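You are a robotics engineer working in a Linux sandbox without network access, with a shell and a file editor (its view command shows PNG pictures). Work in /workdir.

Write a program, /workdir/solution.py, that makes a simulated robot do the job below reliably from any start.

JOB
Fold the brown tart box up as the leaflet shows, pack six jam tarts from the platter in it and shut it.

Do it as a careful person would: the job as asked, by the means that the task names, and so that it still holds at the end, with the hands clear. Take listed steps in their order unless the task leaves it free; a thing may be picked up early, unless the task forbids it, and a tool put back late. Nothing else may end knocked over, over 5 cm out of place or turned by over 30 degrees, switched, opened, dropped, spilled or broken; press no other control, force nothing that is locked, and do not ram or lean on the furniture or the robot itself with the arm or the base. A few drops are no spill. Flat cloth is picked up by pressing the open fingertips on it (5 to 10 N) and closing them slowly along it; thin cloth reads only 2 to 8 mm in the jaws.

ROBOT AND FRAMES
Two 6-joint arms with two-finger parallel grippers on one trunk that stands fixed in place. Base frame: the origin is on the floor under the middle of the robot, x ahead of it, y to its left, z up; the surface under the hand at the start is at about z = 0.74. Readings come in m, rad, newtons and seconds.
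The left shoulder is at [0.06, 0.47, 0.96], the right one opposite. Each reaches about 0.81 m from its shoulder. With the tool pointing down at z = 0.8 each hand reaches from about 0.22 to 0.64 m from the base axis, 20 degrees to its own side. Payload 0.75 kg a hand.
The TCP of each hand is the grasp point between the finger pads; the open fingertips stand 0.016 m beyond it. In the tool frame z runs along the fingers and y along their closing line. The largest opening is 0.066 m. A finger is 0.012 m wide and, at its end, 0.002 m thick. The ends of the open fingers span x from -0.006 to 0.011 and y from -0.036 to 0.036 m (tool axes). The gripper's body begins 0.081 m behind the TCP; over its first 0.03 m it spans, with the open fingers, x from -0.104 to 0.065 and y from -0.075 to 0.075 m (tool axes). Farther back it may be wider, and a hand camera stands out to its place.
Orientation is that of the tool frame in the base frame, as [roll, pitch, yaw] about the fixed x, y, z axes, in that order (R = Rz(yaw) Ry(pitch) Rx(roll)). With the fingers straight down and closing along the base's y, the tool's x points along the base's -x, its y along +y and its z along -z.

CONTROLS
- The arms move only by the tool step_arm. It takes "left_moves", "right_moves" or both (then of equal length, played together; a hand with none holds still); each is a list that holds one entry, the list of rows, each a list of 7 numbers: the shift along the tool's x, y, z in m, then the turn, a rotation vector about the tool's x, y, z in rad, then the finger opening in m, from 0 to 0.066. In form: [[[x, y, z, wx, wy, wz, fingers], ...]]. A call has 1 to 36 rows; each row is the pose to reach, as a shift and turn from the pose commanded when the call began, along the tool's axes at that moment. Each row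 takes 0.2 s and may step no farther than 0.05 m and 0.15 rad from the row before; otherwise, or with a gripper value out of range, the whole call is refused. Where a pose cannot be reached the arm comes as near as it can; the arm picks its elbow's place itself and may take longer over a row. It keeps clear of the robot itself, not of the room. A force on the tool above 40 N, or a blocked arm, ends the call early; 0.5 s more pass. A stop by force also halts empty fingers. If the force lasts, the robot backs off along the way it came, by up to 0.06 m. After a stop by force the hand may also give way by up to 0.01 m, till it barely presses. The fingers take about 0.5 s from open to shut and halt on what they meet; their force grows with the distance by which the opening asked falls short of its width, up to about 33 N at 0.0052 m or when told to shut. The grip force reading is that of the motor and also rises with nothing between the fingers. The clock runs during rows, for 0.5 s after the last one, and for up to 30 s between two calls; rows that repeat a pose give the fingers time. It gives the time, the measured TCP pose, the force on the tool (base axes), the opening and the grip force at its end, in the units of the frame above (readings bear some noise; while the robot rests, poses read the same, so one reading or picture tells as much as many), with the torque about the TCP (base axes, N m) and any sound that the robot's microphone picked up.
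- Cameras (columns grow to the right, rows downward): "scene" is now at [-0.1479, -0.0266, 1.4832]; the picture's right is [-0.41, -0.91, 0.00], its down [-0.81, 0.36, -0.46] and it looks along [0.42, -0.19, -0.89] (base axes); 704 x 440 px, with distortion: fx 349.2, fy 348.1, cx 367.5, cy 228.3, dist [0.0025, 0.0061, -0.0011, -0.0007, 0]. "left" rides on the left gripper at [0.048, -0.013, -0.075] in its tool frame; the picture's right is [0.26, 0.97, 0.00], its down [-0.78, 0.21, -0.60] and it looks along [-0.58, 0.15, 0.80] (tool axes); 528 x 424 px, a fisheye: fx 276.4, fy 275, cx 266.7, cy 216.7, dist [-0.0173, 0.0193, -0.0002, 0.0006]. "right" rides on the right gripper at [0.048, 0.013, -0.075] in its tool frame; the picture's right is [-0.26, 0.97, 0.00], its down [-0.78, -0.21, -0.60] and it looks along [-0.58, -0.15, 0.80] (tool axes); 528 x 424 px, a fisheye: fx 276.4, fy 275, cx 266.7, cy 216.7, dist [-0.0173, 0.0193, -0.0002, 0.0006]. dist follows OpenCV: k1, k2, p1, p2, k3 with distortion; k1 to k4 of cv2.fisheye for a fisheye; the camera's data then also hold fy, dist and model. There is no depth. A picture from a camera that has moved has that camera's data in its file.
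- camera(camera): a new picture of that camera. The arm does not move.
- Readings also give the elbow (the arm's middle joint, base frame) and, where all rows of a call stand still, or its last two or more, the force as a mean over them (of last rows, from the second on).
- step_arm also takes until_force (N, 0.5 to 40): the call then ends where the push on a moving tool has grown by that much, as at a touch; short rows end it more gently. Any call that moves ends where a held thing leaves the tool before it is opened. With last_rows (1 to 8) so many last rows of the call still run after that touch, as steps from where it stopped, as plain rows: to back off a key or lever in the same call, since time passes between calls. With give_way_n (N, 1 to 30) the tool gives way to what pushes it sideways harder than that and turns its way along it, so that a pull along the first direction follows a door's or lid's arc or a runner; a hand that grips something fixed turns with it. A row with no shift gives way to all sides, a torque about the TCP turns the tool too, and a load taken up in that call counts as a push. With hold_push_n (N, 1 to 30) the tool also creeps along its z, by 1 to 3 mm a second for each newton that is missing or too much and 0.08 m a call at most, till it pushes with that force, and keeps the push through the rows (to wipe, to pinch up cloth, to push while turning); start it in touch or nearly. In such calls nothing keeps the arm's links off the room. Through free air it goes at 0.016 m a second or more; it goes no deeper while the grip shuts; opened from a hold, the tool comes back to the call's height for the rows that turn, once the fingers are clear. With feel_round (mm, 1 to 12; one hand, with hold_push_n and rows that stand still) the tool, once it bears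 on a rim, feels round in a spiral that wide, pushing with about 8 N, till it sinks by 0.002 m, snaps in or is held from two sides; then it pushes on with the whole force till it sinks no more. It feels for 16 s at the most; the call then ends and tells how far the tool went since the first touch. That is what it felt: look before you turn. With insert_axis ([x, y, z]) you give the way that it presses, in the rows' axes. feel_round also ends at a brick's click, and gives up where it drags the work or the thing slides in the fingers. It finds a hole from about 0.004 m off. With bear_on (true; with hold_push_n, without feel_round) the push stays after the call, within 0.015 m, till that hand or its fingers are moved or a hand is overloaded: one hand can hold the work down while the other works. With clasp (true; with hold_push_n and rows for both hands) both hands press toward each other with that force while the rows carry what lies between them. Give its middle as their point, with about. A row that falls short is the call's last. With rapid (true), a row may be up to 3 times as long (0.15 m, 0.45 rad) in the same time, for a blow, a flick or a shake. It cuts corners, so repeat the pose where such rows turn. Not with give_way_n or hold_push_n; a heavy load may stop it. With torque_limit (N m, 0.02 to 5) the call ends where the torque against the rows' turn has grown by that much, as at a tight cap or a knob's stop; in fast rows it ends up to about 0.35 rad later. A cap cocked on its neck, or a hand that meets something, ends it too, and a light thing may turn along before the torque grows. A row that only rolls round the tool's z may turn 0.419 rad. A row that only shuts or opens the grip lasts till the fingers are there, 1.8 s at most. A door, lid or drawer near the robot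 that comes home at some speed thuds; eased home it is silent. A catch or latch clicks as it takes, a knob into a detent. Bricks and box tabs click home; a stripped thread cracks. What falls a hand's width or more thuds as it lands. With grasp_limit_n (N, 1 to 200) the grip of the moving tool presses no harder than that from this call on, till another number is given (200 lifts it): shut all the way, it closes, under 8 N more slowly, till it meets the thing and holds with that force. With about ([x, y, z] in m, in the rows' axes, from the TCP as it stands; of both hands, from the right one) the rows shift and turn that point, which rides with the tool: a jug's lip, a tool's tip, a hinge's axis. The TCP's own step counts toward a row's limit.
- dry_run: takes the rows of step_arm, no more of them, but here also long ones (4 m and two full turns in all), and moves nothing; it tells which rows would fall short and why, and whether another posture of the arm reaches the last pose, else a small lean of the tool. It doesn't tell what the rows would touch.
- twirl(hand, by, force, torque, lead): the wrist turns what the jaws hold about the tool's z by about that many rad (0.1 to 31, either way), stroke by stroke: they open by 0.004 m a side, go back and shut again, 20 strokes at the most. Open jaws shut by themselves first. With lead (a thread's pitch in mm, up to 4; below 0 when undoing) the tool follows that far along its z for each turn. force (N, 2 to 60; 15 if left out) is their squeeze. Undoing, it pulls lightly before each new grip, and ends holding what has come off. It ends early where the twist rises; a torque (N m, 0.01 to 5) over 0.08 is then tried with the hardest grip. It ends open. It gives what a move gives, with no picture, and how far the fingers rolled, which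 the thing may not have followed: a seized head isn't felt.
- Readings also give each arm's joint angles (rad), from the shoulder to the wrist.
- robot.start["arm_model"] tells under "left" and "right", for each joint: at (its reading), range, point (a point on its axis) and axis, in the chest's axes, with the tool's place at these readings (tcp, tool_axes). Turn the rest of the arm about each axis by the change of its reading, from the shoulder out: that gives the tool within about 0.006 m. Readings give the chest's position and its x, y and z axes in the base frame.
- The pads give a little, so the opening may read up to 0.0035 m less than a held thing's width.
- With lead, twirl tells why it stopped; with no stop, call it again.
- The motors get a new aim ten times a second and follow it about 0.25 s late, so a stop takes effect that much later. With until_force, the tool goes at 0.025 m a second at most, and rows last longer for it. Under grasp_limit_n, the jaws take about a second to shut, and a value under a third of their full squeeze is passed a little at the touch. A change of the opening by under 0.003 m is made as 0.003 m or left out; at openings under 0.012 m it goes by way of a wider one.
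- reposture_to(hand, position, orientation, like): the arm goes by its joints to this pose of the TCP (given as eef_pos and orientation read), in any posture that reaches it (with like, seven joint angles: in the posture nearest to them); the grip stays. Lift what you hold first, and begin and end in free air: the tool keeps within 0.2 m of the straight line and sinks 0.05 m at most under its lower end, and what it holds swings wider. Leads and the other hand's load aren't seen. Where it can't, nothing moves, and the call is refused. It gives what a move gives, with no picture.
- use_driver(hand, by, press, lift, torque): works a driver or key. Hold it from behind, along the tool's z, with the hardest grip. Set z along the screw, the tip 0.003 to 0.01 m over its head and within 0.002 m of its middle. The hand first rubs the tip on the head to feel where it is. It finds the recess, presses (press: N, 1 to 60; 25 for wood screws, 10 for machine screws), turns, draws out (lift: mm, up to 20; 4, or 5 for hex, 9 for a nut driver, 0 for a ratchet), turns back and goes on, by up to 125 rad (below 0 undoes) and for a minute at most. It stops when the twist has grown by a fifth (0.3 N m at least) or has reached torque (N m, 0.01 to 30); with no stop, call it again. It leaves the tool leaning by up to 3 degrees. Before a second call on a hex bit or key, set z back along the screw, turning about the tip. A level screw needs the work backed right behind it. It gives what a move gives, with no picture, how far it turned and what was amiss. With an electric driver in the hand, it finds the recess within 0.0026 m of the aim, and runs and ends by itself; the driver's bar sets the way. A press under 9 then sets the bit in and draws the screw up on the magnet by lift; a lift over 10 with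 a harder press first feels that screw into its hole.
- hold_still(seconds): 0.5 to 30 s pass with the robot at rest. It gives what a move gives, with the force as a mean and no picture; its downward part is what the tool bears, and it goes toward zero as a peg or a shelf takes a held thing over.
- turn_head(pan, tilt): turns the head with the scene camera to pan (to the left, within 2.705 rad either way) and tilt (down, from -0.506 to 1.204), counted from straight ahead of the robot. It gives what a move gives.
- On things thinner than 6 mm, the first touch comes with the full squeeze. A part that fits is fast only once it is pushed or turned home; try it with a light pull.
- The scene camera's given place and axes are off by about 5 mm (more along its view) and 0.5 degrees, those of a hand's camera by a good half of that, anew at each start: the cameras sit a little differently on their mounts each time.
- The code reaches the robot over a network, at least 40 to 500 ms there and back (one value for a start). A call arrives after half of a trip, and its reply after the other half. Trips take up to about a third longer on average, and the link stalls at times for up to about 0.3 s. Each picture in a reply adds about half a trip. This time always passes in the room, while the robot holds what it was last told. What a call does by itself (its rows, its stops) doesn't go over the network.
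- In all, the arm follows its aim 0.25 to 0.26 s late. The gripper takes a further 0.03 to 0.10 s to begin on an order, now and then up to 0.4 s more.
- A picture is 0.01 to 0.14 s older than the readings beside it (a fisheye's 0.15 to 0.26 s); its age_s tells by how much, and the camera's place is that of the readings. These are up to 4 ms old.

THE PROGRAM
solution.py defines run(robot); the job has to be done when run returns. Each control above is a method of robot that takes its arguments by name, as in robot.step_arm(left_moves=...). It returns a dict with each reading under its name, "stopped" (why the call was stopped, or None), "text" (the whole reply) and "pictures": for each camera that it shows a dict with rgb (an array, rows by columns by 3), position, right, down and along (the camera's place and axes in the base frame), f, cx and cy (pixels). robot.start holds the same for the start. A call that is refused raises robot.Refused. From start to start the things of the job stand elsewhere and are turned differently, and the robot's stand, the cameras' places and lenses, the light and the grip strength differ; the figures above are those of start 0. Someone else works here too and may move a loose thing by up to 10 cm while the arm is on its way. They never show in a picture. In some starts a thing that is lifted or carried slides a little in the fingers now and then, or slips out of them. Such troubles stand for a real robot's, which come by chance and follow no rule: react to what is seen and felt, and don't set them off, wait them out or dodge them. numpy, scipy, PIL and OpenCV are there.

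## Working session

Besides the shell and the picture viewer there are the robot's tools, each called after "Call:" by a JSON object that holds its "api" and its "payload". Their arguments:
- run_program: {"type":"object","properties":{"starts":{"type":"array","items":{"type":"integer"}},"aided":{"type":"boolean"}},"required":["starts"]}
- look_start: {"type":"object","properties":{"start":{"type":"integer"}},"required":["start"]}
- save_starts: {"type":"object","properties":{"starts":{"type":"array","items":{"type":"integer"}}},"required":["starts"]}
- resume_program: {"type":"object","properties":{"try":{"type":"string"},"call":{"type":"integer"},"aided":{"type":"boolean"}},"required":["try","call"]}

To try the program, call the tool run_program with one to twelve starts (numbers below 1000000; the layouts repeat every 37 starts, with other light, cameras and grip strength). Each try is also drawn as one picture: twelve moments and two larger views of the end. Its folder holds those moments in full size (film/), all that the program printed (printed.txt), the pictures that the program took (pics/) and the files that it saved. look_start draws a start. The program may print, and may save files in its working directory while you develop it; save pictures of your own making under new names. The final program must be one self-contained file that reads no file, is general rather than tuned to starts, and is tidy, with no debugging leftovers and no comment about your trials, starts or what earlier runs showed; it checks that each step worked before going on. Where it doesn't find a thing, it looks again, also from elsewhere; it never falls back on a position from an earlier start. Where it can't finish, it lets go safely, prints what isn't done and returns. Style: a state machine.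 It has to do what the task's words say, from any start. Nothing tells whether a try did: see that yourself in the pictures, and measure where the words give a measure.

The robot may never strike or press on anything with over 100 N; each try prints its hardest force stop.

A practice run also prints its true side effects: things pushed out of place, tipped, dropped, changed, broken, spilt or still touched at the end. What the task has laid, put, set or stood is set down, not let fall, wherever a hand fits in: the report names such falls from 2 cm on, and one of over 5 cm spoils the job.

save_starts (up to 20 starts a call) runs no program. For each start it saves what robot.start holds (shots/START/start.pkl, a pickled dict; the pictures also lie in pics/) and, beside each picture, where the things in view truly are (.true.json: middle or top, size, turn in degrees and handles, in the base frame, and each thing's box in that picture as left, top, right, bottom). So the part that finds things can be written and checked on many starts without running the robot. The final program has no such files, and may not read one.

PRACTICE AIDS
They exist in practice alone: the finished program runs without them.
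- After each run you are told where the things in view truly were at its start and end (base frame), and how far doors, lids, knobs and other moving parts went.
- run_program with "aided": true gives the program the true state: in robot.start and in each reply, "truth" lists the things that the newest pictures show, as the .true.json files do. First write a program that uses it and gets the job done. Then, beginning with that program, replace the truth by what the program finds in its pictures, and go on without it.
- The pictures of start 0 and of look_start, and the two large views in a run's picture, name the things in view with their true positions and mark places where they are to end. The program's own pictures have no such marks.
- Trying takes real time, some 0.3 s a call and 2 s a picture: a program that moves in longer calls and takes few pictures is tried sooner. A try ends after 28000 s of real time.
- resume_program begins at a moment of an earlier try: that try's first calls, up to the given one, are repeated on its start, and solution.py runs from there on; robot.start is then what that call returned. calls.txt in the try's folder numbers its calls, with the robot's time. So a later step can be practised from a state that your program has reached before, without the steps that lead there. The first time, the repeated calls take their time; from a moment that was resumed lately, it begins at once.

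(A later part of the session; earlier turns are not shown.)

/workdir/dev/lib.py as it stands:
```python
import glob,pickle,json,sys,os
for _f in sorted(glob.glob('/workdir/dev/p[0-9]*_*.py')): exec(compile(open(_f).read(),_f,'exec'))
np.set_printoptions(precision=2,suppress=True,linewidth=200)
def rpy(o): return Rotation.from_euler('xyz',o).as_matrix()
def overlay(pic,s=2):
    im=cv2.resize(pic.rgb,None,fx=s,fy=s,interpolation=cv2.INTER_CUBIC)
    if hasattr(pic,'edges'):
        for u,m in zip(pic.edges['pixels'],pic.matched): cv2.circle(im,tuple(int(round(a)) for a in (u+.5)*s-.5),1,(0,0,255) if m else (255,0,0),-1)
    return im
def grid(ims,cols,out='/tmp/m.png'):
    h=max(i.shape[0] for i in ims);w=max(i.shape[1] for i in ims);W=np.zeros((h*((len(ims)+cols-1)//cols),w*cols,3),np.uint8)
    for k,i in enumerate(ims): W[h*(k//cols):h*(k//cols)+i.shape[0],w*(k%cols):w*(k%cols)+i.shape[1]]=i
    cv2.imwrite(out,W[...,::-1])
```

```bash
cd /workdir/dev; cat p3_vision.py p4_motion.py
```

```text
# ---------------------------------------------------------------- pictures

class Picture:
    """One picture with its lens, and the maps that edges are looked for in."""

    def __init__(self, camera, data, joints=None, tool=None):
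        self.camera, self.joints, self.data, self.tool = camera, joints, data, tool
        self.rgb = np.asarray(data["rgb"])
        self.focal = np.array([data["f"], data["fy"]])
        self.centre = np.array([data["cx"], data["cy"]])
        self.dist = np.asarray(data["dist"], float)
        self.fisheye = data["model"] == "fisheye"
        self.eye = np.asarray(data["position"], float)
        u, _, vt = np.linalg.svd(np.column_stack([data["right"], data["down"], data["along"]]))
        self.axes = u @ vt
        if tool is None:
            self.mount = (self.eye, self.axes)
        else:
            self.mount = (tool[1].T @ (self.eye - tool[0]), tool[1].T @ self.axes)
        smooth = cv2.GaussianBlur(self.rgb.astype(np.float32), (0, 0), 0.7) + 6
        self.light = np.log(smooth[..., :2].mean(2))
        self.warmth = np.log(smooth[..., 0] / smooth[..., 1])
        dark = (smooth.max(2) < 0.42 * np.percentile(smooth.max(2), 85)).astype(np.uint8)
        dark = cv2.morphologyEx(dark, cv2.MORPH_OPEN, np.ones((5, 5), np.uint8))
        self.clear = 1.0 - cv2.dilate(dark, np.ones((5, 5), np.uint8))

    def project(self, points):
        c = (np.asarray(points, float) - self.eye) @ self.axes
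        d = self.dist
        if self.fisheye:
            r = np.hypot(c[..., 0], c[..., 1]) + 1e-12
            angle = np.minimum(np.arctan2(r, c[..., 2]), 1.6)
            a2 = angle ** 2
            xy = c[..., :2] * (angle * (1 + a2 * (d[0] + a2 * (d[1] + a2 * (d[2] + a2 * d[3])))) / r)[..., None]
        else:
            x, y = np.moveaxis(c[..., :2] / np.maximum(c[..., 2:], 1e-3), -1, 0)
            r2 = x * x + y * y
            k = 1 + r2 * (d[0] + r2 * (d[1] + r2 * d[4]))
            xy = np.stack([x * k + 2 * d[2] * x * y + d[3] * (r2 + 2 * x * x),
                           y * k + d[2] * (r2 + 2 * y * y) + 2 * d[3] * x * y], -1)
        return xy * self.focal + self.centre

    def rays(self, pixels):
        matrix = np.array([[self.focal[0], 0, self.centre[0]], [0, self.focal[1], self.centre[1]], [0, 0, 1]])
        undistort = cv2.fisheye.undistortPoints if self.fisheye else cv2.undistortPoints
        flat = undistort(np.asarray(pixels, float).reshape(-1, 1, 2), matrix, self.dist).reshape(-1, 2)
        return unit(np.c_[flat, np.ones(len(flat))] @ self.axes.T)

    def plan_view(self, layer, xs, ys, z):
        """A map of the picture as seen from straight above; rows follow xs, columns ys."""
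        grid = np.stack([*np.meshgrid(xs, ys, indexing="ij"), np.full((len(xs), len(ys)), z)], -1)
        pixels = self.project(grid).astype(np.float32)
        return cv2.remap(layer, pixels[..., 0], pixels[..., 1], cv2.INTER_LINEAR)


def read_map(layer, pixels):
    return map_coordinates(layer, [pixels[..., 1], pixels[..., 0]], order=1, cval=0.0)


def find_flat_blank(picture):
    """Place and turn of the flat blank, by matching its outline; and how well it matches."""
    step = 4 * MM
    xs, ys = np.arange(-0.1, 1.1, step), np.arange(-1.1, 0.8, step)
    seen = picture.plan_view(picture.clear.astype(np.float32), xs, ys, TABLE_Z) > 0.99
    warmth = picture.plan_view(picture.warmth, xs, ys, TABLE_Z)
    light = picture.plan_view(picture.light, xs, ys, TABLE_Z)
    bench = seen & ((xs > 0.25) & (xs < 0.65))[:, None] & (abs(ys + 0.15) < 0.55)
    table_warmth = np.percentile(warmth[bench], 25)
    table = seen & (warmth < table_warmth + 0.12)
    card = seen & (abs(warmth - table_warmth - 0.32) < 0.17) & (light > np.median(light[table & bench]) - 0.25)
    evidence = (card.astype(np.float32) - table)
    best, size = (-np.inf, None, None), 104
    for yaw in np.arange(-180, 180, 3) * DEG:
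        shape = np.zeros((2 * size + 1, 2 * size + 1), np.uint8)
        for panel in PANELS.values():
            corners = (panel.outline @ rot_z(yaw)[:2, :2].T / step + size)[:, ::-1]
            cv2.fillPoly(shape, [np.round(corners * 8).astype(np.int32)], 1, shift=3)
        pattern = 2.0 * shape - cv2.dilate(shape, np.ones((11, 11), np.uint8))
        score = cv2.filter2D(evidence, -1, (pattern / abs(pattern).sum()).astype(np.float32),
                             borderType=cv2.BORDER_CONSTANT)
        i, j = np.unravel_index(score.argmax(), score.shape)
        if score[i, j] > best[0]:
            best = (float(score[i, j]), np.array([xs[i], ys[j]]), yaw)
    return best


# ---------------------------------------------------------------- the estimate

SCENE = slice(0, 6)
OFFSETS = {"left": slice(6, 12), "right": slice(20, 26)}
FLEX = {"left": slice(12, 14), "right": slice(26, 28)}
MOUNT = {"left": slice(14, 20), "right": slice(28, 34)}
BOX = slice(34, 40)
ANGLE = {name: 40 + i for i, name in enumerate(FOLDS)}
STATES = 40 + len(FOLDS)
# The outline of a finger's end as the hand's camera sees it: tool x and z, in the plane of its pad.
FINGER_BESIDE_CAMERA = np.array([(19.2, -11.5), (9.3, 16.2), (-1.0, 16.3), (-2.4, 2.8)]) * MM
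FINGER_ACROSS = np.array([(14.6, -1.3), (9.3, 16.2), (-1.0, 16.3), (-3.7, 4.1)]) * MM


class Estimate:
    """A Kalman filter over the cameras' and joints' errors, the box's pose and its folds."""

    def __init__(self):
        self.x = np.zeros(STATES)
        spread = np.full(STATES, 1e-4)
        spread[SCENE] = [6 * MM] * 3 + [0.6 * DEG] * 3
        for hand in HANDS:
            spread[OFFSETS[hand]] = np.array([1.5, 1, 1, 4, 2, 2]) * DEG
            spread[FLEX[hand]] = 0.05 * DEG
            self.x[FLEX[hand]] = np.array([0.01, -0.12]) * DEG
            spread[MOUNT[hand]] = [2.5 * MM] * 3 + [0.3 * DEG] * 3
        self.cov = np.diag(spread ** 2)
        self.x[BOX][2] = TABLE_Z + HALF_CARD

    # -- the arms and cameras

    def joint_error(self, hand, q):
        error = self.x[OFFSETS[hand]].copy()
        error[1:3] += self.x[FLEX[hand]] * gravity_torque(hand, q)[1:3]
        return error

    def true_joints(self, hand, reading):
        return reading + self.joint_error(hand, reading)

    def reading_for(self, hand, q):
        return q - self.joint_error(hand, q - self.x[OFFSETS[hand]])

    def place_camera(self, picture, jitter=np.zeros(6)):
        """Sets the picture's true pose; returns how its shift and turn follow the states."""
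        follow = np.zeros((6, STATES))
        eye, axes = picture.mount
        if picture.camera == "scene":
            eye, axes = eye + self.x[SCENE][:3], rot(self.x[SCENE][3:]) @ axes
            follow[:, SCENE] = np.eye(6)
        else:
            hand = picture.camera
            tcp, tool, points, joint_axes = chain(hand, self.true_joints(hand, picture.joints))
            mount = self.x[MOUNT[hand]]
            eye, axes = tcp + tool @ (eye + mount[:3]), tool @ rot(mount[3:]) @ axes
            jacobian = np.r_[cross(joint_axes, eye - points).T, joint_axes.T]
            follow[:, OFFSETS[hand]] = jacobian
            follow[:, FLEX[hand]] = (jacobian * gravity_torque(hand, picture.joints))[:, 1:3]
            follow[:, MOUNT[hand]] = np.kron(np.eye(2), tool)
        picture.eye, picture.axes = eye + jitter[:3], rot(jitter[3:]) @ axes
        return follow

    def fit_fingers(self, picture, width):
        """Learns how a hand's camera sits from where it sees the fingertips."""
        hand, mount = picture.camera, MOUNT[picture.camera]
        found = 0
        for side, outline in ((-SIDE[hand], FINGER_BESIDE_CAMERA), (SIDE[hand], FINGER_ACROSS)):
            corners = np.insert(outline, 1, side * width / 2, axis=1)

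            def seen(error):
                picture.eye, picture.axes = picture.mount[0] + error[:3], rot(error[3:]) @ picture.mount[1]
                return picture.project(corners)

            pixels = seen(self.x[mount])
            along = np.linspace(0.1, 0.9, 9)[:, None]
            points = np.concatenate([a + (b - a) * along for a, b in zip(pixels, pixels[1:])])
            normals = np.repeat(unit(np.diff(pixels, axis=0))[:, ::-1] * [1, -1], len(along), axis=0)
            normals *= np.sign(((points - (pixels[0] + pixels[3]) / 2) * normals).sum(1))[:, None]
            shift, score = np.zeros(2), 0
            for reach, step, layer, most in ((28, 1, picture.light, 0.7), (1.5, 0.15, np.exp(picture.light), 255)):
                grid = shift + np.array(list(itertools.product(np.arange(-reach, reach + step / 2, step), repeat=2)))
                spots = points + grid[:, None]
                scores = np.clip(read_map(layer, spots + step ** 0.2 * 1.4 * normals)
                                 - read_map(layer, spots - step ** 0.2 * 1.4 * normals), 0, most).mean(1)
                shift, score = grid[scores.argmax()], score or scores.max()
            if score < 0.55:
                continue
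            jacobian = np.zeros((2, STATES))
            jacobian[:, mount] = np.column_stack([(seen(self.x[mount] + 1e-5 * e) - pixels)[1:3].mean(0) / 1e-5
                                                  for e in np.eye(6)])
            gain = self.cov @ jacobian.T @ np.linalg.inv(jacobian @ self.cov @ jacobian.T + 0.7 ** 2 * np.eye(2))
            self.x += gain @ shift
            self.cov -= gain @ jacobian @ self.cov
            found += 1
        self.place_camera(picture)
        return found

    # -- the box

    @property
    def origin(self):
        return self.x[BOX][:3].copy()

    @property
    def yaw(self):
        return self.x[BOX][5]

    @property
    def axes(self):
        return rot([*self.x[BOX][3:5], 0]) @ rot_z(self.yaw)

    def angle(self, fold):
        return self.x[ANGLE[fold]]

    def poses(self, **angles):
        return panel_poses(self.origin, self.axes, {name: self.angle(name) for name in FOLDS})

    def forget(self, index, value, spread):
        self.x[index] = value
        self.cov[index, :] = self.cov[:, index] = 0
        self.cov[index, index] = spread ** 2

    def put_box(self, xy, yaw, spread, turn_spread):
        for k, value, s in ((0, xy[0], spread), (1, xy[1], spread), (5, yaw, turn_spread)):
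            self.forget(BOX.start + k, value, s)

    def loosen_box(self, shift, turn):
        for k, s in ((0, shift), (1, shift), (5, turn)):
            self.cov[BOX.start + k, BOX.start + k] += s * s

    # -- fitting the model to a picture

    def visible_edges(self, picture):
        """The model's cut-edge points that the picture should show."""
        poses = self.poses()
        turn = np.array([poses[name][0] for name in NAMES])[EDGE_PANEL]
        shift = np.array([poses[name][1] for name in NAMES])[EDGE_PANEL]
        points = np.einsum("nij,nj->ni", turn, EDGE_POINT) + shift
        outward = np.einsum("nij,nj->ni", turn, EDGE_NORMAL)
        face = turn[:, :, 2] * np.sign(((picture.eye - points) * turn[:, :, 2]).sum(1))[:, None]
        points = points + face * HALF_CARD
        distance = np.linalg.norm(points - picture.eye, axis=1)
        pixels = picture.project(points)
        normal = unit(picture.project(points + cross(outward, face) * MM) - pixels)[:, ::-1] * [1, -1]
        scale = ((picture.project(points + outward * MM) - pixels) * normal).sum(1)
        normal *= np.sign(scale)[:, None]
        rim = ((picture.project(points - 2 * face * HALF_CARD) - pixels) * normal).sum(1)
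        seen = (read_map(picture.clear, pixels) > 0.99) & (abs(scale) > 0.15 * picture.focal[0] * MM / distance)
        seen &= first_hit(poses, picture.eye, unit(points - picture.eye))[0] > distance - 2 * MM
        index = np.flatnonzero(seen)
        beyond = picture.rays(pixels[index] + normal[index] * (np.maximum(rim[index], 0) + 3)[:, None]) \
            if len(index) else np.zeros((0, 3))
        behind = first_hit(poses, picture.eye, beyond)[1]
        return dict(index=index, points=points[index], pixels=pixels[index], normal=normal[index],
                    rim=rim[index], behind=behind, distance=distance[index])

    def edge_jacobian(self, picture, edges, follow):
        """How far each edge point moves along its normal, in pixels, per state and per jitter."""
        points, poses = edges["points"], self.poses()
        base = picture.project(points)
        slope = np.stack([((picture.project(points + 1e-5 * e) - base) * edges["normal"]).sum(1) / 1e-5
                          for e in np.eye(3)], 1)
        by_camera = -np.c_[slope, cross(points - picture.eye, slope)]
        jacobian = by_camera @ follow
        jacobian[:, BOX] = np.c_[slope, cross(points - self.origin, slope)]
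        for i, name in enumerate(NAMES):
            rows = EDGE_PANEL[edges["index"]] == i
            while name != "floor":
                (r, t), panel = poses[name], PANELS[name]
                jacobian[rows, ANGLE[name]] = cross(points[rows] - t - r @ panel.pivot, slope[rows]) @ r @ panel.axis
                name = panel.parent
        return np.c_[jacobian, by_camera]

    @staticmethod
    def edge_strength(picture, edges, offsets):
        """How much the picture looks like each edge point, at offsets along its normal."""
        normal = edges["normal"][:, None]
        pixels = edges["pixels"][:, None] + normal * offsets[..., None]

        def drop(layer, before, after):
            return read_map(layer, pixels - before * normal) - read_map(layer, pixels + after * normal)

        rim = np.clip(edges["rim"], 0, 12)[:, None, None]
        cooler = drop(picture.warmth, 1.2, 1.2 + rim)
        darker = drop(picture.light, 1.0, 1.0)
        over_table = np.where(edges["rim"][:, None] > 1.2, np.minimum(cooler, 0.8 * darker), cooler) / 0.2
        over_card = np.where(edges["rim"][:, None] > 0.8, darker, abs(darker)) / 0.3
        strength = np.where(edges["behind"][:, None] < 0, over_table, over_card)
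        clear = np.minimum(read_map(picture.clear, pixels - 2 * normal), read_map(picture.clear, pixels + 2 * normal))
        return np.maximum(strength, 0) * (clear > 0.99)

    def fit(self, picture, least=0.5, rounds=8):
        """Updates the estimate from a picture that shows at least that share of the model's edges."""
        jitter_spread = np.array([0.5 * MM] * 3 + [0.15 * DEG] * 3) * (0.3 if picture.camera == "scene" else 1)
        prior_x = np.r_[self.x, np.zeros(6)]
        prior = np.zeros((STATES + 6, STATES + 6))
        prior[:STATES, :STATES], prior[STATES:, STATES:] = self.cov, np.diag(jitter_spread ** 2)
        prior_information = np.linalg.inv(prior)
        x, cov, share = prior_x.copy(), prior, 0.0
        for k in range(rounds):
            follow = self.place_camera(picture, x[STATES:])
            edges = self.visible_edges(picture)
            if len(edges["index"]) < 12:
                break
            jacobian = self.edge_jacobian(picture, edges, follow)
            expected = np.sqrt(((jacobian @ prior) * jacobian).sum(1))
            window = np.clip(np.minimum(2.5 * expected, 60) * 0.55 ** k, 2.5, None)
            offsets = np.linspace(-1, 1, int(np.clip(4 * window.max(), 21, 161)))[None] * window[:, None]
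            strength = self.edge_strength(picture, edges, offsets)
            best = (np.minimum(strength, 0.8) + 0.2 * strength - 0.3 * (offsets / window[:, None]) ** 2).argmax(1)
            rows = np.arange(len(best))
            found = (strength[rows, best] > 0.3) & (best > 0) & (best < offsets.shape[1] - 1)
            miss = offsets[rows, best]
            numbers = EDGE_NUMBER[edges["index"]]
            noise = np.hypot(0.3, 0.3 * MM * picture.focal[0] / edges["distance"])
            weight = found / noise ** 2 / np.maximum(1, np.bincount(numbers, found)[numbers] / 4)
            step = np.zeros(len(x))
            for _ in range(4):
                robust = weight / (1 + ((miss - jacobian @ step) / (0.35 * window)) ** 2) ** 2
                information = prior_information + jacobian.T @ (jacobian * robust[:, None])
                step = np.linalg.solve(information, jacobian.T @ (robust * miss) + prior_information @ (prior_x - x))
            x, cov = x + step, np.linalg.inv(information)
            self.x = x[:STATES].copy()
            picture.matched = found & (abs(miss - jacobian @ step) < 1.5)
            picture.edges, share = edges, picture.matched.mean()
        if share < least:
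            x, cov = prior_x, prior
        self.x = x[:STATES].copy()
        self.cov = (cov[:STATES, :STATES] + cov[:STATES, :STATES].T) / 2
        self.place_camera(picture, x[STATES:])
        return share

# ---------------------------------------------------------------- moving the arms

OPEN = 0.066
TIP = 0.016                                 # the fingertips beyond the TCP
SAG = np.array([0, 0.145, 0.13, 0.65, 0.5, 0]) * DEG            # per N m of weight
GIVE = np.array([0.6, 0.145, 0.13, 0.65, 0.5, 2.5]) * DEG       # per N m of load
PLAY = np.array([0.3, 0.22, 0.28, 0.13, 0.12, 0.28]) * DEG      # half the dead band of friction
PLAY_BY_LOAD = np.array([0, 0.065, 0.05, 0, 0, 0]) * DEG
MOST_ROWS = 36


class Trouble(Exception):
    """A step didn't work."""


def follow(hand, q, poses):
    """The joints for poses in a row, from a posture on; None where one is out of reach."""
    result = []
    for position, axes in poses:
        q = inverse(hand, position, axes, q)
        if joint_margin(q) < 0:
            return None
        result.append(q)
    return result


def line(start, end, step=0.03, turn=0.1):
    """Poses along a straight line between two poses, without the first."""
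    (p0, r0), (p1, r1) = start, end
    spin = rotvec(r0.T @ r1)
    count = max(1, int(np.ceil(max(np.linalg.norm(p1 - p0) / step, np.linalg.norm(spin) / turn) - 1e-6)))
    return [(p0 + (p1 - p0) * k / count, r0 @ rot(spin * k / count)) for k in range(1, count + 1)]


def swing(hand, start, end):
    """Joints along a straight line between two postures, without the first."""
    poses = [forward(hand, start + (end - start) * t) for t in np.linspace(0, 1, 13)]
    pace = max(max(np.linalg.norm(b[0] - a[0]) / 0.042, np.linalg.norm(rotvec(a[1].T @ b[1])) / 0.13)
               for a, b in zip(poses, poses[1:]))
    count = max(1, int(np.ceil(max(12 * pace, abs(end - start).max() / 0.2))))
    return [start + (end - start) * k / count for k in range(1, count + 1)]


class Arm:
    """What is known of one arm: readings, the pose it aims at, and the command that gets it there."""

    def __init__(self, hand, estimate, reply):
        self.hand, self.estimate = hand, estimate
        self.read(reply)
        self.grip = OPEN
        self.slack = np.zeros(6)        # where the joints stand in their dead bands
        self.bias = np.zeros(6)         # what the model of sag and friction misses here
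        self.aim = self.joints.copy()
        self.command = self.joints - SAG * gravity_torque(hand, self.joints)

    def read(self, reply):
        hand = self.hand
        self.tool_reading = (np.array(reply[hand + "_eef_pos"]),
                             Rotation.from_euler("xyz", reply[hand + "_orientation"]).as_matrix())
        rough = np.delete(reply[hand + "_joint angles"], 2)
        fine = inverse(hand, *self.tool_reading, rough)
        self.joints = fine if abs(fine - rough).max() < 0.005 else rough
        self.force = np.array(reply.get(hand + "_mean force", reply[hand + "_ft_force"]))
        self.torque = np.array(reply[hand + "_torque"])
        self.width = reply[hand + "_grip_width"]
        self.squeeze = reply[hand + "_gripper_force"]

    @property
    def true_joints(self):
        return self.estimate.true_joints(self.hand, self.joints)

    @property
    def pose(self):
        """Where the TCP truly is."""
        return forward(self.hand, self.true_joints)

    @property
    def aimed_joints(self):
        return self.estimate.true_joints(self.hand, self.aim)

    @property
    def aimed_pose(self):
        return forward(self.hand, self.aimed_joints)

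    def restart(self):
        """After a stop the robot takes the place it has got to as its command."""
        self.aim, self.slack = self.joints.copy(), np.zeros(6)
        self.command = self.joints - SAG * gravity_torque(self.hand, self.joints) + self.bias

    def commands(self, path):
        """Commands, with sag and friction made up for, for a list of (true joints, opening, push)."""
        result, last = [], self.command
        for q, grip, push in path:
            aim = self.estimate.reading_for(self.hand, q)
            load = gravity_torque(self.hand, aim)
            band = PLAY + PLAY_BY_LOAD * abs(load)
            if np.isscalar(push) and push:
                self.slack *= 0.7
            else:
                self.slack = np.clip(self.slack + 8 * (aim - self.aim), -band, band)
            self.bias *= np.exp(-abs(aim - self.aim).max() / 0.8)
            self.aim, self.grip = aim, self.grip if grip is None else float(np.clip(grip, 0, OPEN))
            tcp, tool, points, joint_axes = chain(self.hand, q)
            effort = cross(joint_axes, tcp + TIP * tool[:, 2] - points) @ (-push * EZ if np.isscalar(push) else push)
            command = aim - SAG * load + GIVE * effort + self.slack + self.bias
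            (p0, r0), (p1, r1) = forward(self.hand, last), forward(self.hand, command)
            count = int(max(np.linalg.norm(p1 - p0) / 0.046, np.linalg.norm(rotvec(r0.T @ r1)) / 0.14)) + 1
            result += [(last + (command - last) * k / count, self.grip) for k in range(1, count + 1)]
            last = command
        return result

    def correct(self):
        """Learns from how far the joints are off their aims; only for an arm that touches nothing."""
        error = self.aim - self.joints
        band = PLAY + PLAY_BY_LOAD * abs(gravity_torque(self.hand, self.aim))
        off = abs(error) > np.array([0.05, 0.05, 0.07, 0.15, 0.12, 0.25]) * DEG
        onward = self.slack * np.sign(error) > 0.8 * band
        self.bias = np.clip(self.bias + off * error * np.where(onward, 1.0, 0.5), -1.5 * DEG, 1.5 * DEG)
        self.slack = np.where(off, np.sign(error) * band, self.slack)

    def rows(self, commands):
        position, axes = forward(self.hand, self.command)
        result = []
        for q, grip in commands:
            p, r = forward(self.hand, q)
            result.append([*map(float, axes.T @ (p - position)), *map(float, rotvec(axes.T @ r)), grip])
        self.command = commands[-1][0]
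        return [result]


class Rig:
    """The robot: both arms, the cameras and the estimate that they feed."""

    def __init__(self, robot):
        self.robot = robot
        self.estimate = Estimate()
        self.arms = {hand: Arm(hand, self.estimate, robot.start) for hand in HANDS}
        self.heard = ""

    def take(self, reply):
        for arm in self.arms.values():
            arm.read(reply)
        self.reply = reply
        self.heard += reply["text"]
        return reply

    def play(self, paths, rest=0, **options):
        """Plays paths of one or both hands together.  Returns why the robot stopped, if it did."""
        paths = {hand: self.arms[hand].commands(path + path[-1:] * rest) for hand, path in paths.items()}
        length = max(len(path) for path in paths.values())
        paths = {hand: path + path[-1:] * (length - len(path)) for hand, path in paths.items()}
        first = 0
        while first < length:
            count = self.rows_that_fit(paths, first, length)
            moves = {hand + "_moves": self.arms[hand].rows(path[first:first + count])
                     for hand, path in paths.items()}
            reply = self.take(self.robot.step_arm(**moves, **options))
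            if reply["stopped"] or "out of reach" in reply["text"]:
                for hand in HANDS if reply["stopped"] else paths:
                    self.arms[hand].restart()
                return reply["stopped"] or "out of reach"
            first += count
        return None

    @staticmethod
    def rows_that_fit(paths, first, length):
        count = min(MOST_ROWS, length - first)
        for hand, path in paths.items():
            start = forward(hand, path[first][0])[1]
            for k in range(count):
                if np.linalg.norm(rotvec(start.T @ forward(hand, path[first + k][0])[1])) > 2.5:
                    count = k
                    break
        return count

    def settle(self, hand, within=0.8 * MM, tries=4):
        """Brings a free hand to its aim."""
        arm = self.arms[hand]
        for _ in range(tries):
            if np.linalg.norm(arm.pose[0] - arm.aimed_pose[0]) < within:
                return
            arm.correct()
            if self.play({hand: [(arm.aimed_joints, None, 0)]}, rest=1):
                return

    def reposture(self, hand, q):
        """Goes to a posture by the joints, which also makes the command known exactly."""
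        arm = self.arms[hand]
        arm.bias[:] = 0
        command = arm.commands([(q, None, 0)])[-1][0]
        position, axes = forward(hand, command)
        self.take(self.robot.reposture_to(
            hand=hand, position=position.tolist(), like=np.insert(command, 2, 0).tolist(),
            orientation=Rotation.from_matrix(axes).as_euler("xyz").tolist()))
        arm.command = command

    def picture(self, camera):
        data = self.robot.camera(camera=camera)["pictures"][camera]
        if camera == "scene":
            picture = Picture(camera, data)
        else:
            arm = self.arms[camera]
            picture = Picture(camera, data, arm.joints, arm.tool_reading)
        self.estimate.place_camera(picture)
        return picture
```

```bash
cd /workdir/dev; cat p5_room.py p6_work.py p7_scene.py dbg.py ex.py
```

```text
# ---------------------------------------------------------------- keeping clear

def lattice(low, high, spacing=25):
    """Points (m) over the faces of a block that is given in mm."""
    ticks = [np.linspace(a, b, int(abs(b - a) / spacing) + 2) for a, b in zip(low, high)]
    points = np.array(list(itertools.product(*ticks)))
    return points[((points == low) | (points == high)).any(1)] * MM


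HAND_BODY = np.vstack([lattice((-21, -76, -99), (28, 76, -76)), lattice((-40, -28, -135), (10, 28, -99), 40),
                       lattice((-115, -22, -135), (-62, 22, -95)), lattice((42, -23, -92), (63, 23, -71), 50),
                       lattice((-25, -30, -215), (25, 30, -160), 60)])
FINGER = np.array([(x0 + (x1 - x0) * t, y0 + (y1 - y0) * t, 16.2 - 68.2 * t) for t in np.linspace(0, 1, 5)
                   for x0, x1 in ((-1, -29), (9.3, 26)) for y0, y1 in ((0, 4), (3, 26))]) * MM
TIP_CENTRE = np.array([4.15, 0, 16.2]) * MM
LINK_RADIUS = 0.035


def hand_points(position, axes, width):
    finger = FINGER + [0, width / 2, 0]
    return position + np.vstack([finger, finger * [1, -1, 1], HAND_BODY]) @ axes.T


def arm_points(hand, q, width):
    """Points over the hand and along the links, and how thick the arm is at each."""
    position, axes, joints, _ = chain(hand, q)
    links = np.vstack([np.linspace(joints[1], joints[2], 5)[2:], np.linspace(joints[2], joints[3], 8)])
    points = np.vstack([hand_points(position, axes, width), links])
    return points, LINK_RADIUS * (np.arange(len(points)) >= len(points) - len(links))


class Block:
    """An obstacle."""

    def __init__(self, centre, axes, half):
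        self.centre, self.axes, self.half = np.asarray(centre, float), axes, np.asarray(half, float)

    def distance(self, points):
        beyond = abs((points - self.centre) @ self.axes) - self.half
        return np.linalg.norm(np.maximum(beyond, 0), axis=-1) + np.minimum(beyond.max(-1), 0)


TABLE = Block((0, 0, TABLE_Z - 0.5), np.eye(3), (2, 2, 0.5))
SHOULDER_PLATE = Block((-0.115, 0, 0.832), np.eye(3), (0.3, 0.65, 0.013))


def box_blocks(poses):
    blocks = []
    for name, (r, t) in poses.items():
        low, high = PANELS[name].outline.min(0), PANELS[name].outline.max(0)
        blocks.append(Block(t + r @ [*(low + high) / 2, 0], r, [*(high - low) / 2, HALF_CARD]))
    return blocks


def clearance(hand, postures, width, blocks, other=None):
    """For each posture, how near the arm comes to the blocks and to the points of the other arm."""
    arms = [arm_points(hand, q, width) for q in postures]
    points, thick = np.array([a[0] for a in arms]), arms[0][1]
    gaps = np.min([block.distance(points) for block in blocks], axis=0)
    if other is not None:
        apart, nearest = cKDTree(other[0]).query(points)
        gaps = np.minimum(gaps, apart - other[1][nearest] - 0.012)
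    return (gaps - thick).min(1)


def wrist_postures(q):
    """A posture and the one with the wrist flipped that has the same pose."""
    return [q, np.r_[q[:3], wrap(q[3] + np.pi), -q[4], wrap(q[5] + np.pi)]]


def find_route(hand, start, goal, width, blocks, other):
    """A free way between two postures: direct, or drawn back or raised at the ends, or by way of a rest pose."""
    def lead_outs(q):
        position, axes = forward(hand, q)
        ways = [[]]
        for shift in (-0.05 * axes[:, 2], 0.07 * EZ, 0.07 * EZ - 0.05 * axes[:, 2], 0.16 * EZ,
                      0.14 * EZ - 0.08 * unit((position - shoulder(hand)) * [1, 1, 0])):
            way = follow(hand, q, line((position, axes), (position + shift, axes), 0.04))
            if way is not None and abs(np.diff([q] + way, axis=0)).max() < 0.5:
                ways.append(way)
        return ways

    ends = clearance(hand, [start, goal], width, blocks, other)
    high = [inverse(hand, np.array([x, SIDE[hand] * y, 1.06]), DOWN) for x, y in ((0.33, 0.4), (0.3, 0.2))]
    routes = []
    for out, back, via in itertools.product(lead_outs(start), lead_outs(goal), [None] + high):
        a, b = ([start] + out)[-1], ([goal] + back)[-1]
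        stops = [a, b] if via is None else [a, np.r_[via[:3], (a[3] + b[3]) / 2, via[4], (a[5] + b[5]) / 2], b]
        length = len(out) + len(back) + 9 * abs(np.diff(stops, axis=0)).max(1).sum()
        routes.append((length, out, stops, ([goal] + back)[-2::-1] if back else []))
    for _, out, stops, back in sorted(routes, key=lambda route: route[0]):
        route = out + [q for a, b in zip(stops, stops[1:]) for q in swing(hand, a, b)] + back
        steps = np.arange(len(route))
        needed = np.minimum(0.03, np.minimum(ends[0] + 0.004 * steps, ends[1] + 0.004 * steps[::-1]) - 0.002)
        if (clearance(hand, route, width, blocks, other) > needed).all():
            return route
    raise Trouble(f"the {hand} hand finds no free way")
# ---------------------------------------------------------------- working on the box
# A hold is a place of the hand in the box's frame: in mm, with z counted from the table.

PIN = 32            # the push that pins the card to the table; friction in the joints takes about 12 N of it
FIRM = 200          # the hardest grip


class Hold:
    def __init__(self, point, along, closing, width, finger=0, grip=None, push=0):
        """`point` is the end of the pad ahead (1) or behind (-1) along `closing`, or the middle (0)."""
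        self.axes = tool_axes(along, closing)
        self.middle = (np.asarray(point, float) - finger * width / 2 * self.axes[:, 1]) * MM
        self.width = width * MM
        self.grip = self.width if grip is None else grip * MM
        self.push = push

    def pose(self, frame, turned):
        axes = frame[1] @ self.axes * [turned, turned, 1]
        return frame[0] + frame[1] @ self.middle - axes @ TIP_CENTRE, axes

    def moved(self, shift):
        hold = copy.copy(self)
        hold.middle = self.middle + np.asarray(shift) * MM
        return hold

    def swung(self, pivot, turn):
        """The hold turned by a rotation vector about a point."""
        hold, pivot = copy.copy(self), np.asarray(pivot) * MM
        hold.axes, hold.middle = rot(turn) @ self.axes, pivot + rot(turn) @ (self.middle - pivot)
        return hold

    def pushing(self, push):
        hold = copy.copy(self)
        hold.push = push
        return hold

    def drawn_back(self, distance):
        return self.moved(-distance * self.axes[:, 2])


class Seam:
    """The upright plane across a crease that lies on the table: u runs outward from the crease."""

    def __init__(self, x, y, out):
        self.origin, self.out = np.array([x, y, 0.0]), np.asarray(out, float)

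    def point(self, u, z):
        return self.origin + u * self.out + z * EZ

    def toward(self, angle):
        return np.cos(angle * DEG) * self.out + np.sin(angle * DEG) * EZ

    def hold(self, u, z, lean, width, finger=-1, **options):
        """The inner fingertip at (u, z), with the hand leaning inward."""
        return Hold(self.point(u, z), self.toward(lean - 90), self.toward(lean), width, finger, **options)

    def on_flap(self, angle, radius, width, **options):
        """The fingers along the faces of the flap, with their ends at a radius from the crease."""
        return Hold(self.point(0, 1.5) + radius * self.toward(angle), -self.toward(angle),
                    self.toward(angle - 90), width, **options)


def steps(start, end, size):
    """Even steps from one value to another, without the first."""
    return np.linspace(start, end, int(np.ceil(abs(end - start) / size - 1e-9)) + 1)[1:] if end != start else [end]


def table_frame(xy, yaw):
    return np.array([*xy[:2], TABLE_Z]), rot_z(yaw)


def best_posture(hand, holds, frame, blocks, other=None, near=None, ways=(1, -1)):
    """The way round and posture in which a hand gets through the holds best: (score, turned, joints)."""
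    best = None
    for turned in ways:
        poses = [hold.pose(frame, turned) for hold in holds]
        if max(np.linalg.norm(p - WRIST_TO_TCP * r[:, 2] - shoulder(hand)) for p, r in poses) > 0.597:
            continue
        poses = poses[:1] + [pose for a, b in zip(poses, poses[1:]) for pose in line(a, b, 0.06, 0.18)]
        for q in wrist_postures(inverse(hand, *poses[0])):
            path = follow(hand, q, poses)
            if path is None or (np.array(path)[:, 4] * np.sign(q[4])).min() < 0.22:
                continue
            slack = min(map(joint_margin, path))
            gap = clearance(hand, path, max(hold.width for hold in holds), blocks, other).min()
            if slack > 0.03 and gap > 0.008:
                score = min(slack, 0.3) + 10 * min(gap, 0.035) - 0.1 * abs(np.array(path)[:, 3]).max()
                score -= 0 if near is None else 0.04 * abs(q - near).max()
                if best is None or score > best[0]:
                    best = (score, turned, q)
    return best


class Work:
    """One hand at one job on the box."""

    def __init__(self, scene, hand, holds, ways=(1, -1)):
        self.scene, self.rig, self.hand = scene, scene.rig, hand
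        self.arm = self.rig.arms[hand]
        self.frame = scene.frame
        best = best_posture(hand, holds, self.frame, scene.obstacles, scene.other_arm(hand), self.arm.aimed_joints, ways)
        if best is None:
            raise Trouble(f"the {hand} hand can't work where the box stands")
        _, self.turned, self.posture = best

    @property
    def width(self):
        return self.arm.width / MM

    def fingertip(self, finger=0):
        """Where the end of a pad truly is, in the box's frame."""
        position, axes = self.arm.pose
        tip = position + axes @ (TIP_CENTRE + finger * self.turned * self.arm.width / 2 * EY)
        return (tip - self.frame[0]) @ self.frame[1] / MM

    def approach(self, hold, look=True):
        """Travels to a hold in free air, and looks at the box from there."""
        goal = inverse(self.hand, *hold.pose(self.frame, self.turned), self.posture)
        self.scene.travel(self.hand, goal, hold.grip)
        if look:
            self.scene.check_box(self.hand)
            self.frame = self.scene.frame

    def path(self, holds, step=0.025):
        poses, extras, last = [], [], self.arm.aimed_pose
        for hold in holds:
            poses += line(last, hold.pose(self.frame, self.turned), step, 0.12)
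            push = hold.push if np.isscalar(hold.push) else self.frame[1] @ hold.push
            extras += [(hold.grip, push)] * (len(poses) - len(extras))
            last = poses[-1]
        joints = follow(self.hand, self.arm.aimed_joints, poses)
        if joints is None:
            raise Trouble(f"the {self.hand} hand can't reach its work")
        return [(q, *extra) for q, extra in zip(joints, extras)]

    def do(self, holds, squeeze=FIRM, rest=0, step=0.025):
        """Goes through the holds.  Returns False if it stopped because a held thing left the fingers."""
        stopped = self.rig.play({self.hand: self.path(holds, step)}, rest, grasp_limit_n=squeeze)
        if stopped and "left the tool" not in stopped:
            raise Trouble(f"the {self.hand} hand was stopped ({stopped})")
        return not stopped

    def arrive(self, hold):
        """Goes to a hold that touches nothing, exactly."""
        self.do([hold], rest=1)
        self.rig.settle(self.hand)
# ---------------------------------------------------------------- what stands on the table

class Scene:
    """The box, the things around it, and the ways between them."""

    def __init__(self, rig):
        self.rig, self.estimate = rig, rig.estimate
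        self.things = {}

    @property
    def frame(self):
        return table_frame(self.estimate.origin, self.estimate.yaw)

    @property
    def obstacles(self):
        return [SHOULDER_PLATE, *self.things.values()]

    def other_arm(self, hand):
        arm = self.rig.arms[OTHER[hand]]
        return arm_points(arm.hand, arm.true_joints, arm.width)

    def travel(self, hand, goal, grip=None):
        arm = self.rig.arms[hand]
        blocks = self.obstacles + [TABLE] + box_blocks(self.estimate.poses())
        route = find_route(hand, arm.aimed_joints, goal, max(arm.width, grip or 0), blocks, self.other_arm(hand))
        stopped = self.rig.play({hand: [(q, grip, 0) for q in route]}, rest=2, grasp_limit_n=FIRM)
        if stopped:
            raise Trouble(f"the {hand} hand was stopped on its way ({stopped})")

    def check_box(self, hand):
        self.estimate.loosen_box(0.004, 0.012)
        picture = self.rig.picture(hand)
        self.estimate.fit(picture)
        return picture
from lib import *
import time
class Spy:
    """Wraps the robot: counts calls, keeps truth."""
    def __init__(s,robot,n=0): s._r=robot;s.n=n;s.start=robot.start;s.Refused=robot.Refused;s.truth={};s.note(robot.start)
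    def note(s,r):
        for t in r.get('truth') or []: s.truth[t['name'].replace('brown tart box ','')]=t
        s.fresh=[t['name'].replace('brown tart box ','') for t in r.get('truth') or []]
    def __getattr__(s,k):
        f=getattr(s._r,k)
        def g(**a):
            r=f(**a);s.n+=1;s.note(r)
            ex=[l for l in r['text'].split('\n') if any(w in l for w in('sound','click','thud','stopped','reach','heard'))]
            if ex: print('   !',s.n,k,ex)
            return r
        return g
TN={'left side':'far side','right side':'near side','left front ear':'far front ear','right front ear':'near front ear','left back ear':'far back ear','right back ear':'near back ear','front wall':'front','wall top':'top','inner wall':'inner','back wall':'back','lid':'lid','lid flap':'flap','left lid wing':'far wing','right lid wing':'near wing'}
def truth(spy):
    s=' '.join(f"{TN[k]}={spy.truth[k]['now']:.1f}" for k in spy.fresh if k in TN and abs(spy.truth[k]['now'])>.25)
    if 'brown tart box' in spy.fresh: b=spy.truth['brown tart box'];s+=f" box={b['centre'][:2]} {wrap(b['yaw']-180,360)} tilt {b['tilt']}"
    return s
def save(sc,tag=''):
    rig=sc.rig;spy=rig.robot;rig.robot=None
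    pickle.dump(sc,open(f'state_{spy.n}.pkl','wb'));rig.robot=spy
    print(f'== saved {tag} at call {spy.n}')
def restore(robot,run,n):
    sc=pickle.load(open(f'/workdir/runs/{run}/state_{n}.pkl','rb'));sc.rig.robot=Spy(robot,n);return sc
def keep(rig,pic,tag):
    cv2.imwrite(f'o{rig.robot.n:03d}_{tag}.png',overlay(pic)[...,::-1])
def why(hand,holds,frame,blocks,other=None):
    for turned in (1,-1):
        poses=[h.pose(frame,turned) for h in holds]
        reach=max(np.linalg.norm(p-WRIST_TO_TCP*r[:,2]-shoulder(hand)) for p,r in poses)
        poses=poses[:1]+[pose for a,b in zip(poses,poses[1:]) for pose in line(a,b,.06,.18)]
        for q in wrist_postures(inverse(hand,*poses[0])):
            P=[];qq=q
            for p in poses: qq=inverse(hand,*p,qq);P.append(qq)
            P=np.array(P);m=np.minimum(P-JOINT_MIN,JOINT_MAX-P).min(0)
            print(hand,turned,'reach %.3f'%reach,'q4 %.2f..%.2f'%(P[:,4].min(),P[:,4].max()),'margin',m,'gaps',np.array([clearance(hand,P,max(h.width for h in holds),[b]).min() for b in blocks])/MM,'' if other is None else 'other %.0f'%(clearance(hand,P,.06,[Block((0,0,-9),np.eye(3),(1,1,1))],other).min()/MM))
def load(run,n): return pickle.load(open(f'/workdir/runs/{run}/state_{n}.pkl','rb'))
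from dbg import *
def cam_pose(hand,eye,target,up):
    s=-SIDE[hand];v=unit([-0.2,-0.15*s,0.9]);d=unit(target-eye)
    A=tool_axes(v,EY);B=tool_axes(d,up);R=B@A.T
    return eye-R@np.array([.048,.013*s,-.075]),R
HOME={h:inverse(h,np.array([.33,.45*SIDE[h],1.05]),DOWN) for h in HANDS}
def calibrate(sc,h,views):
    rig=sc.rig;e=rig.estimate;a=rig.arms[h]
    for eye,tg,tw in views:
        P,R=cam_pose(h,e.origin+e.axes@eye,e.origin+e.axes@tg,rot_z(tw)@EY)
        sc.travel(h,inverse(h,P,R));p=rig.picture(h);nf=e.fit_fingers(p,a.width);sh=e.fit(p)
        print(nf,round(sh,2),len(p.matched),e.x[OFFSETS[h]]/DEG,e.x[MOUNT[h]][:3]/MM,e.origin/MM,round(e.yaw/DEG,2))
RV=(((0,-.1,.3),(0,-.08,0),0),((-.1,.08,.2),(0,.06,0),.6),((.08,-.0,.17),(0,.04,0),-.6),((-.05,-.25,.2),(0,-.2,0),1.3))
LV=(((0,.28,.24),(0,.08,0),0),((-.06,.22,.2),(0,.1,0),.7),((-.07,.27,.17),(0,.1,0),-.5))
def begin(robot):
    rig=Rig(Spy(robot));sc=Scene(rig);e=rig.estimate
    for h in HANDS: rig.reposture(h,HOME[h])
    p=rig.picture('scene');s,xy,yaw=find_flat_blank(p);e.put_box(xy,yaw,.012,.04);print(s,e.fit(p))
    t=rig.robot.truth['platter'];sc.things['platter']=Block([*t['centre'][:2],.755],rot_z(t['yaw']*DEG),(.085,.135,.02))
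    return sc
def guess(sc,fold,deg,sp=10): sc.estimate.forget(ANGLE[fold],deg*DEG,sp*DEG)
def angles(sc): return {k:round(float(sc.estimate.angle(k)/DEG),1) for k in FOLDS if abs(sc.estimate.angle(k))>.005}
def note(w,tag,pic=False):
    a=w.arm;r=w.rig.robot
    if pic: r.camera(camera=w.hand if pic is True else pic)
    print(r.n,'%.0fs'%w.rig.reply['clock'],tag,'in',w.fingertip(-1).round(1),'w %.1f'%w.width,'sq',a.squeeze,'F',(w.frame[1].T@a.force).round(0),truth(r) if pic else '')
_cb=Scene.check_box
def _check(self,hand):
    p=_cb(self,hand);keep(self.rig,p,'loc');self.last=None
    print('   look',self.rig.robot.n,'%.2f'%(p.matched.mean() if hasattr(p,'matched') else -1),self.estimate.origin[:2]/MM,round(self.estimate.yaw/DEG,1),angles(self),'|',truth(self.rig.robot));return p
Scene.check_box=_check
def attach(sc,hand,hold):
    R=Work.__new__(Work);R.scene,R.rig,R.hand,R.arm,R.frame=sc,sc.rig,hand,sc.rig.arms[hand],sc.frame
    R.turned=1 if (R.arm.pose[1][:,1]@R.frame[1]@hold.axes[:,1])>0 else -1
    R.posture=R.arm.aimed_joints
    return R
GAUGE=np.array([-.001,.007])
def record(sc,p,tag=''):
    r=sc.rig.robot
    pickle.dump(dict(camera=p.camera,data=p.data,joints=p.joints,tool=p.tool,x=sc.estimate.x.copy(),cov=sc.estimate.cov.copy(),truth=copy.deepcopy(r.truth),fresh=list(r.fresh),arms={h:(a.joints,a.width) for h,a in sc.rig.arms.items()}),open(f'rec_{r.n:03d}_{p.camera}.pkl','wb'))
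def aid(sc):
    r=sc.rig.robot;e=sc.estimate
    if 'brown tart box' in r.fresh:
        b=r.truth['brown tart box'];e.put_box(np.array(b['centre'][:2])+GAUGE,wrap(b['yaw']-180,360)*DEG,.002,.01)
    for k in r.fresh:
        if k in TN: guess(sc,TN[k],r.truth[k]['now'],1)
def _aided(self,hand):
    for c in dict.fromkeys(('scene',hand)):
        p=self.rig.picture(c);aid(self);record(self,p)
    print('   aided',self.rig.robot.n,truth(self.rig.robot));return p
def use_truth(): Scene.check_box=_aided
```

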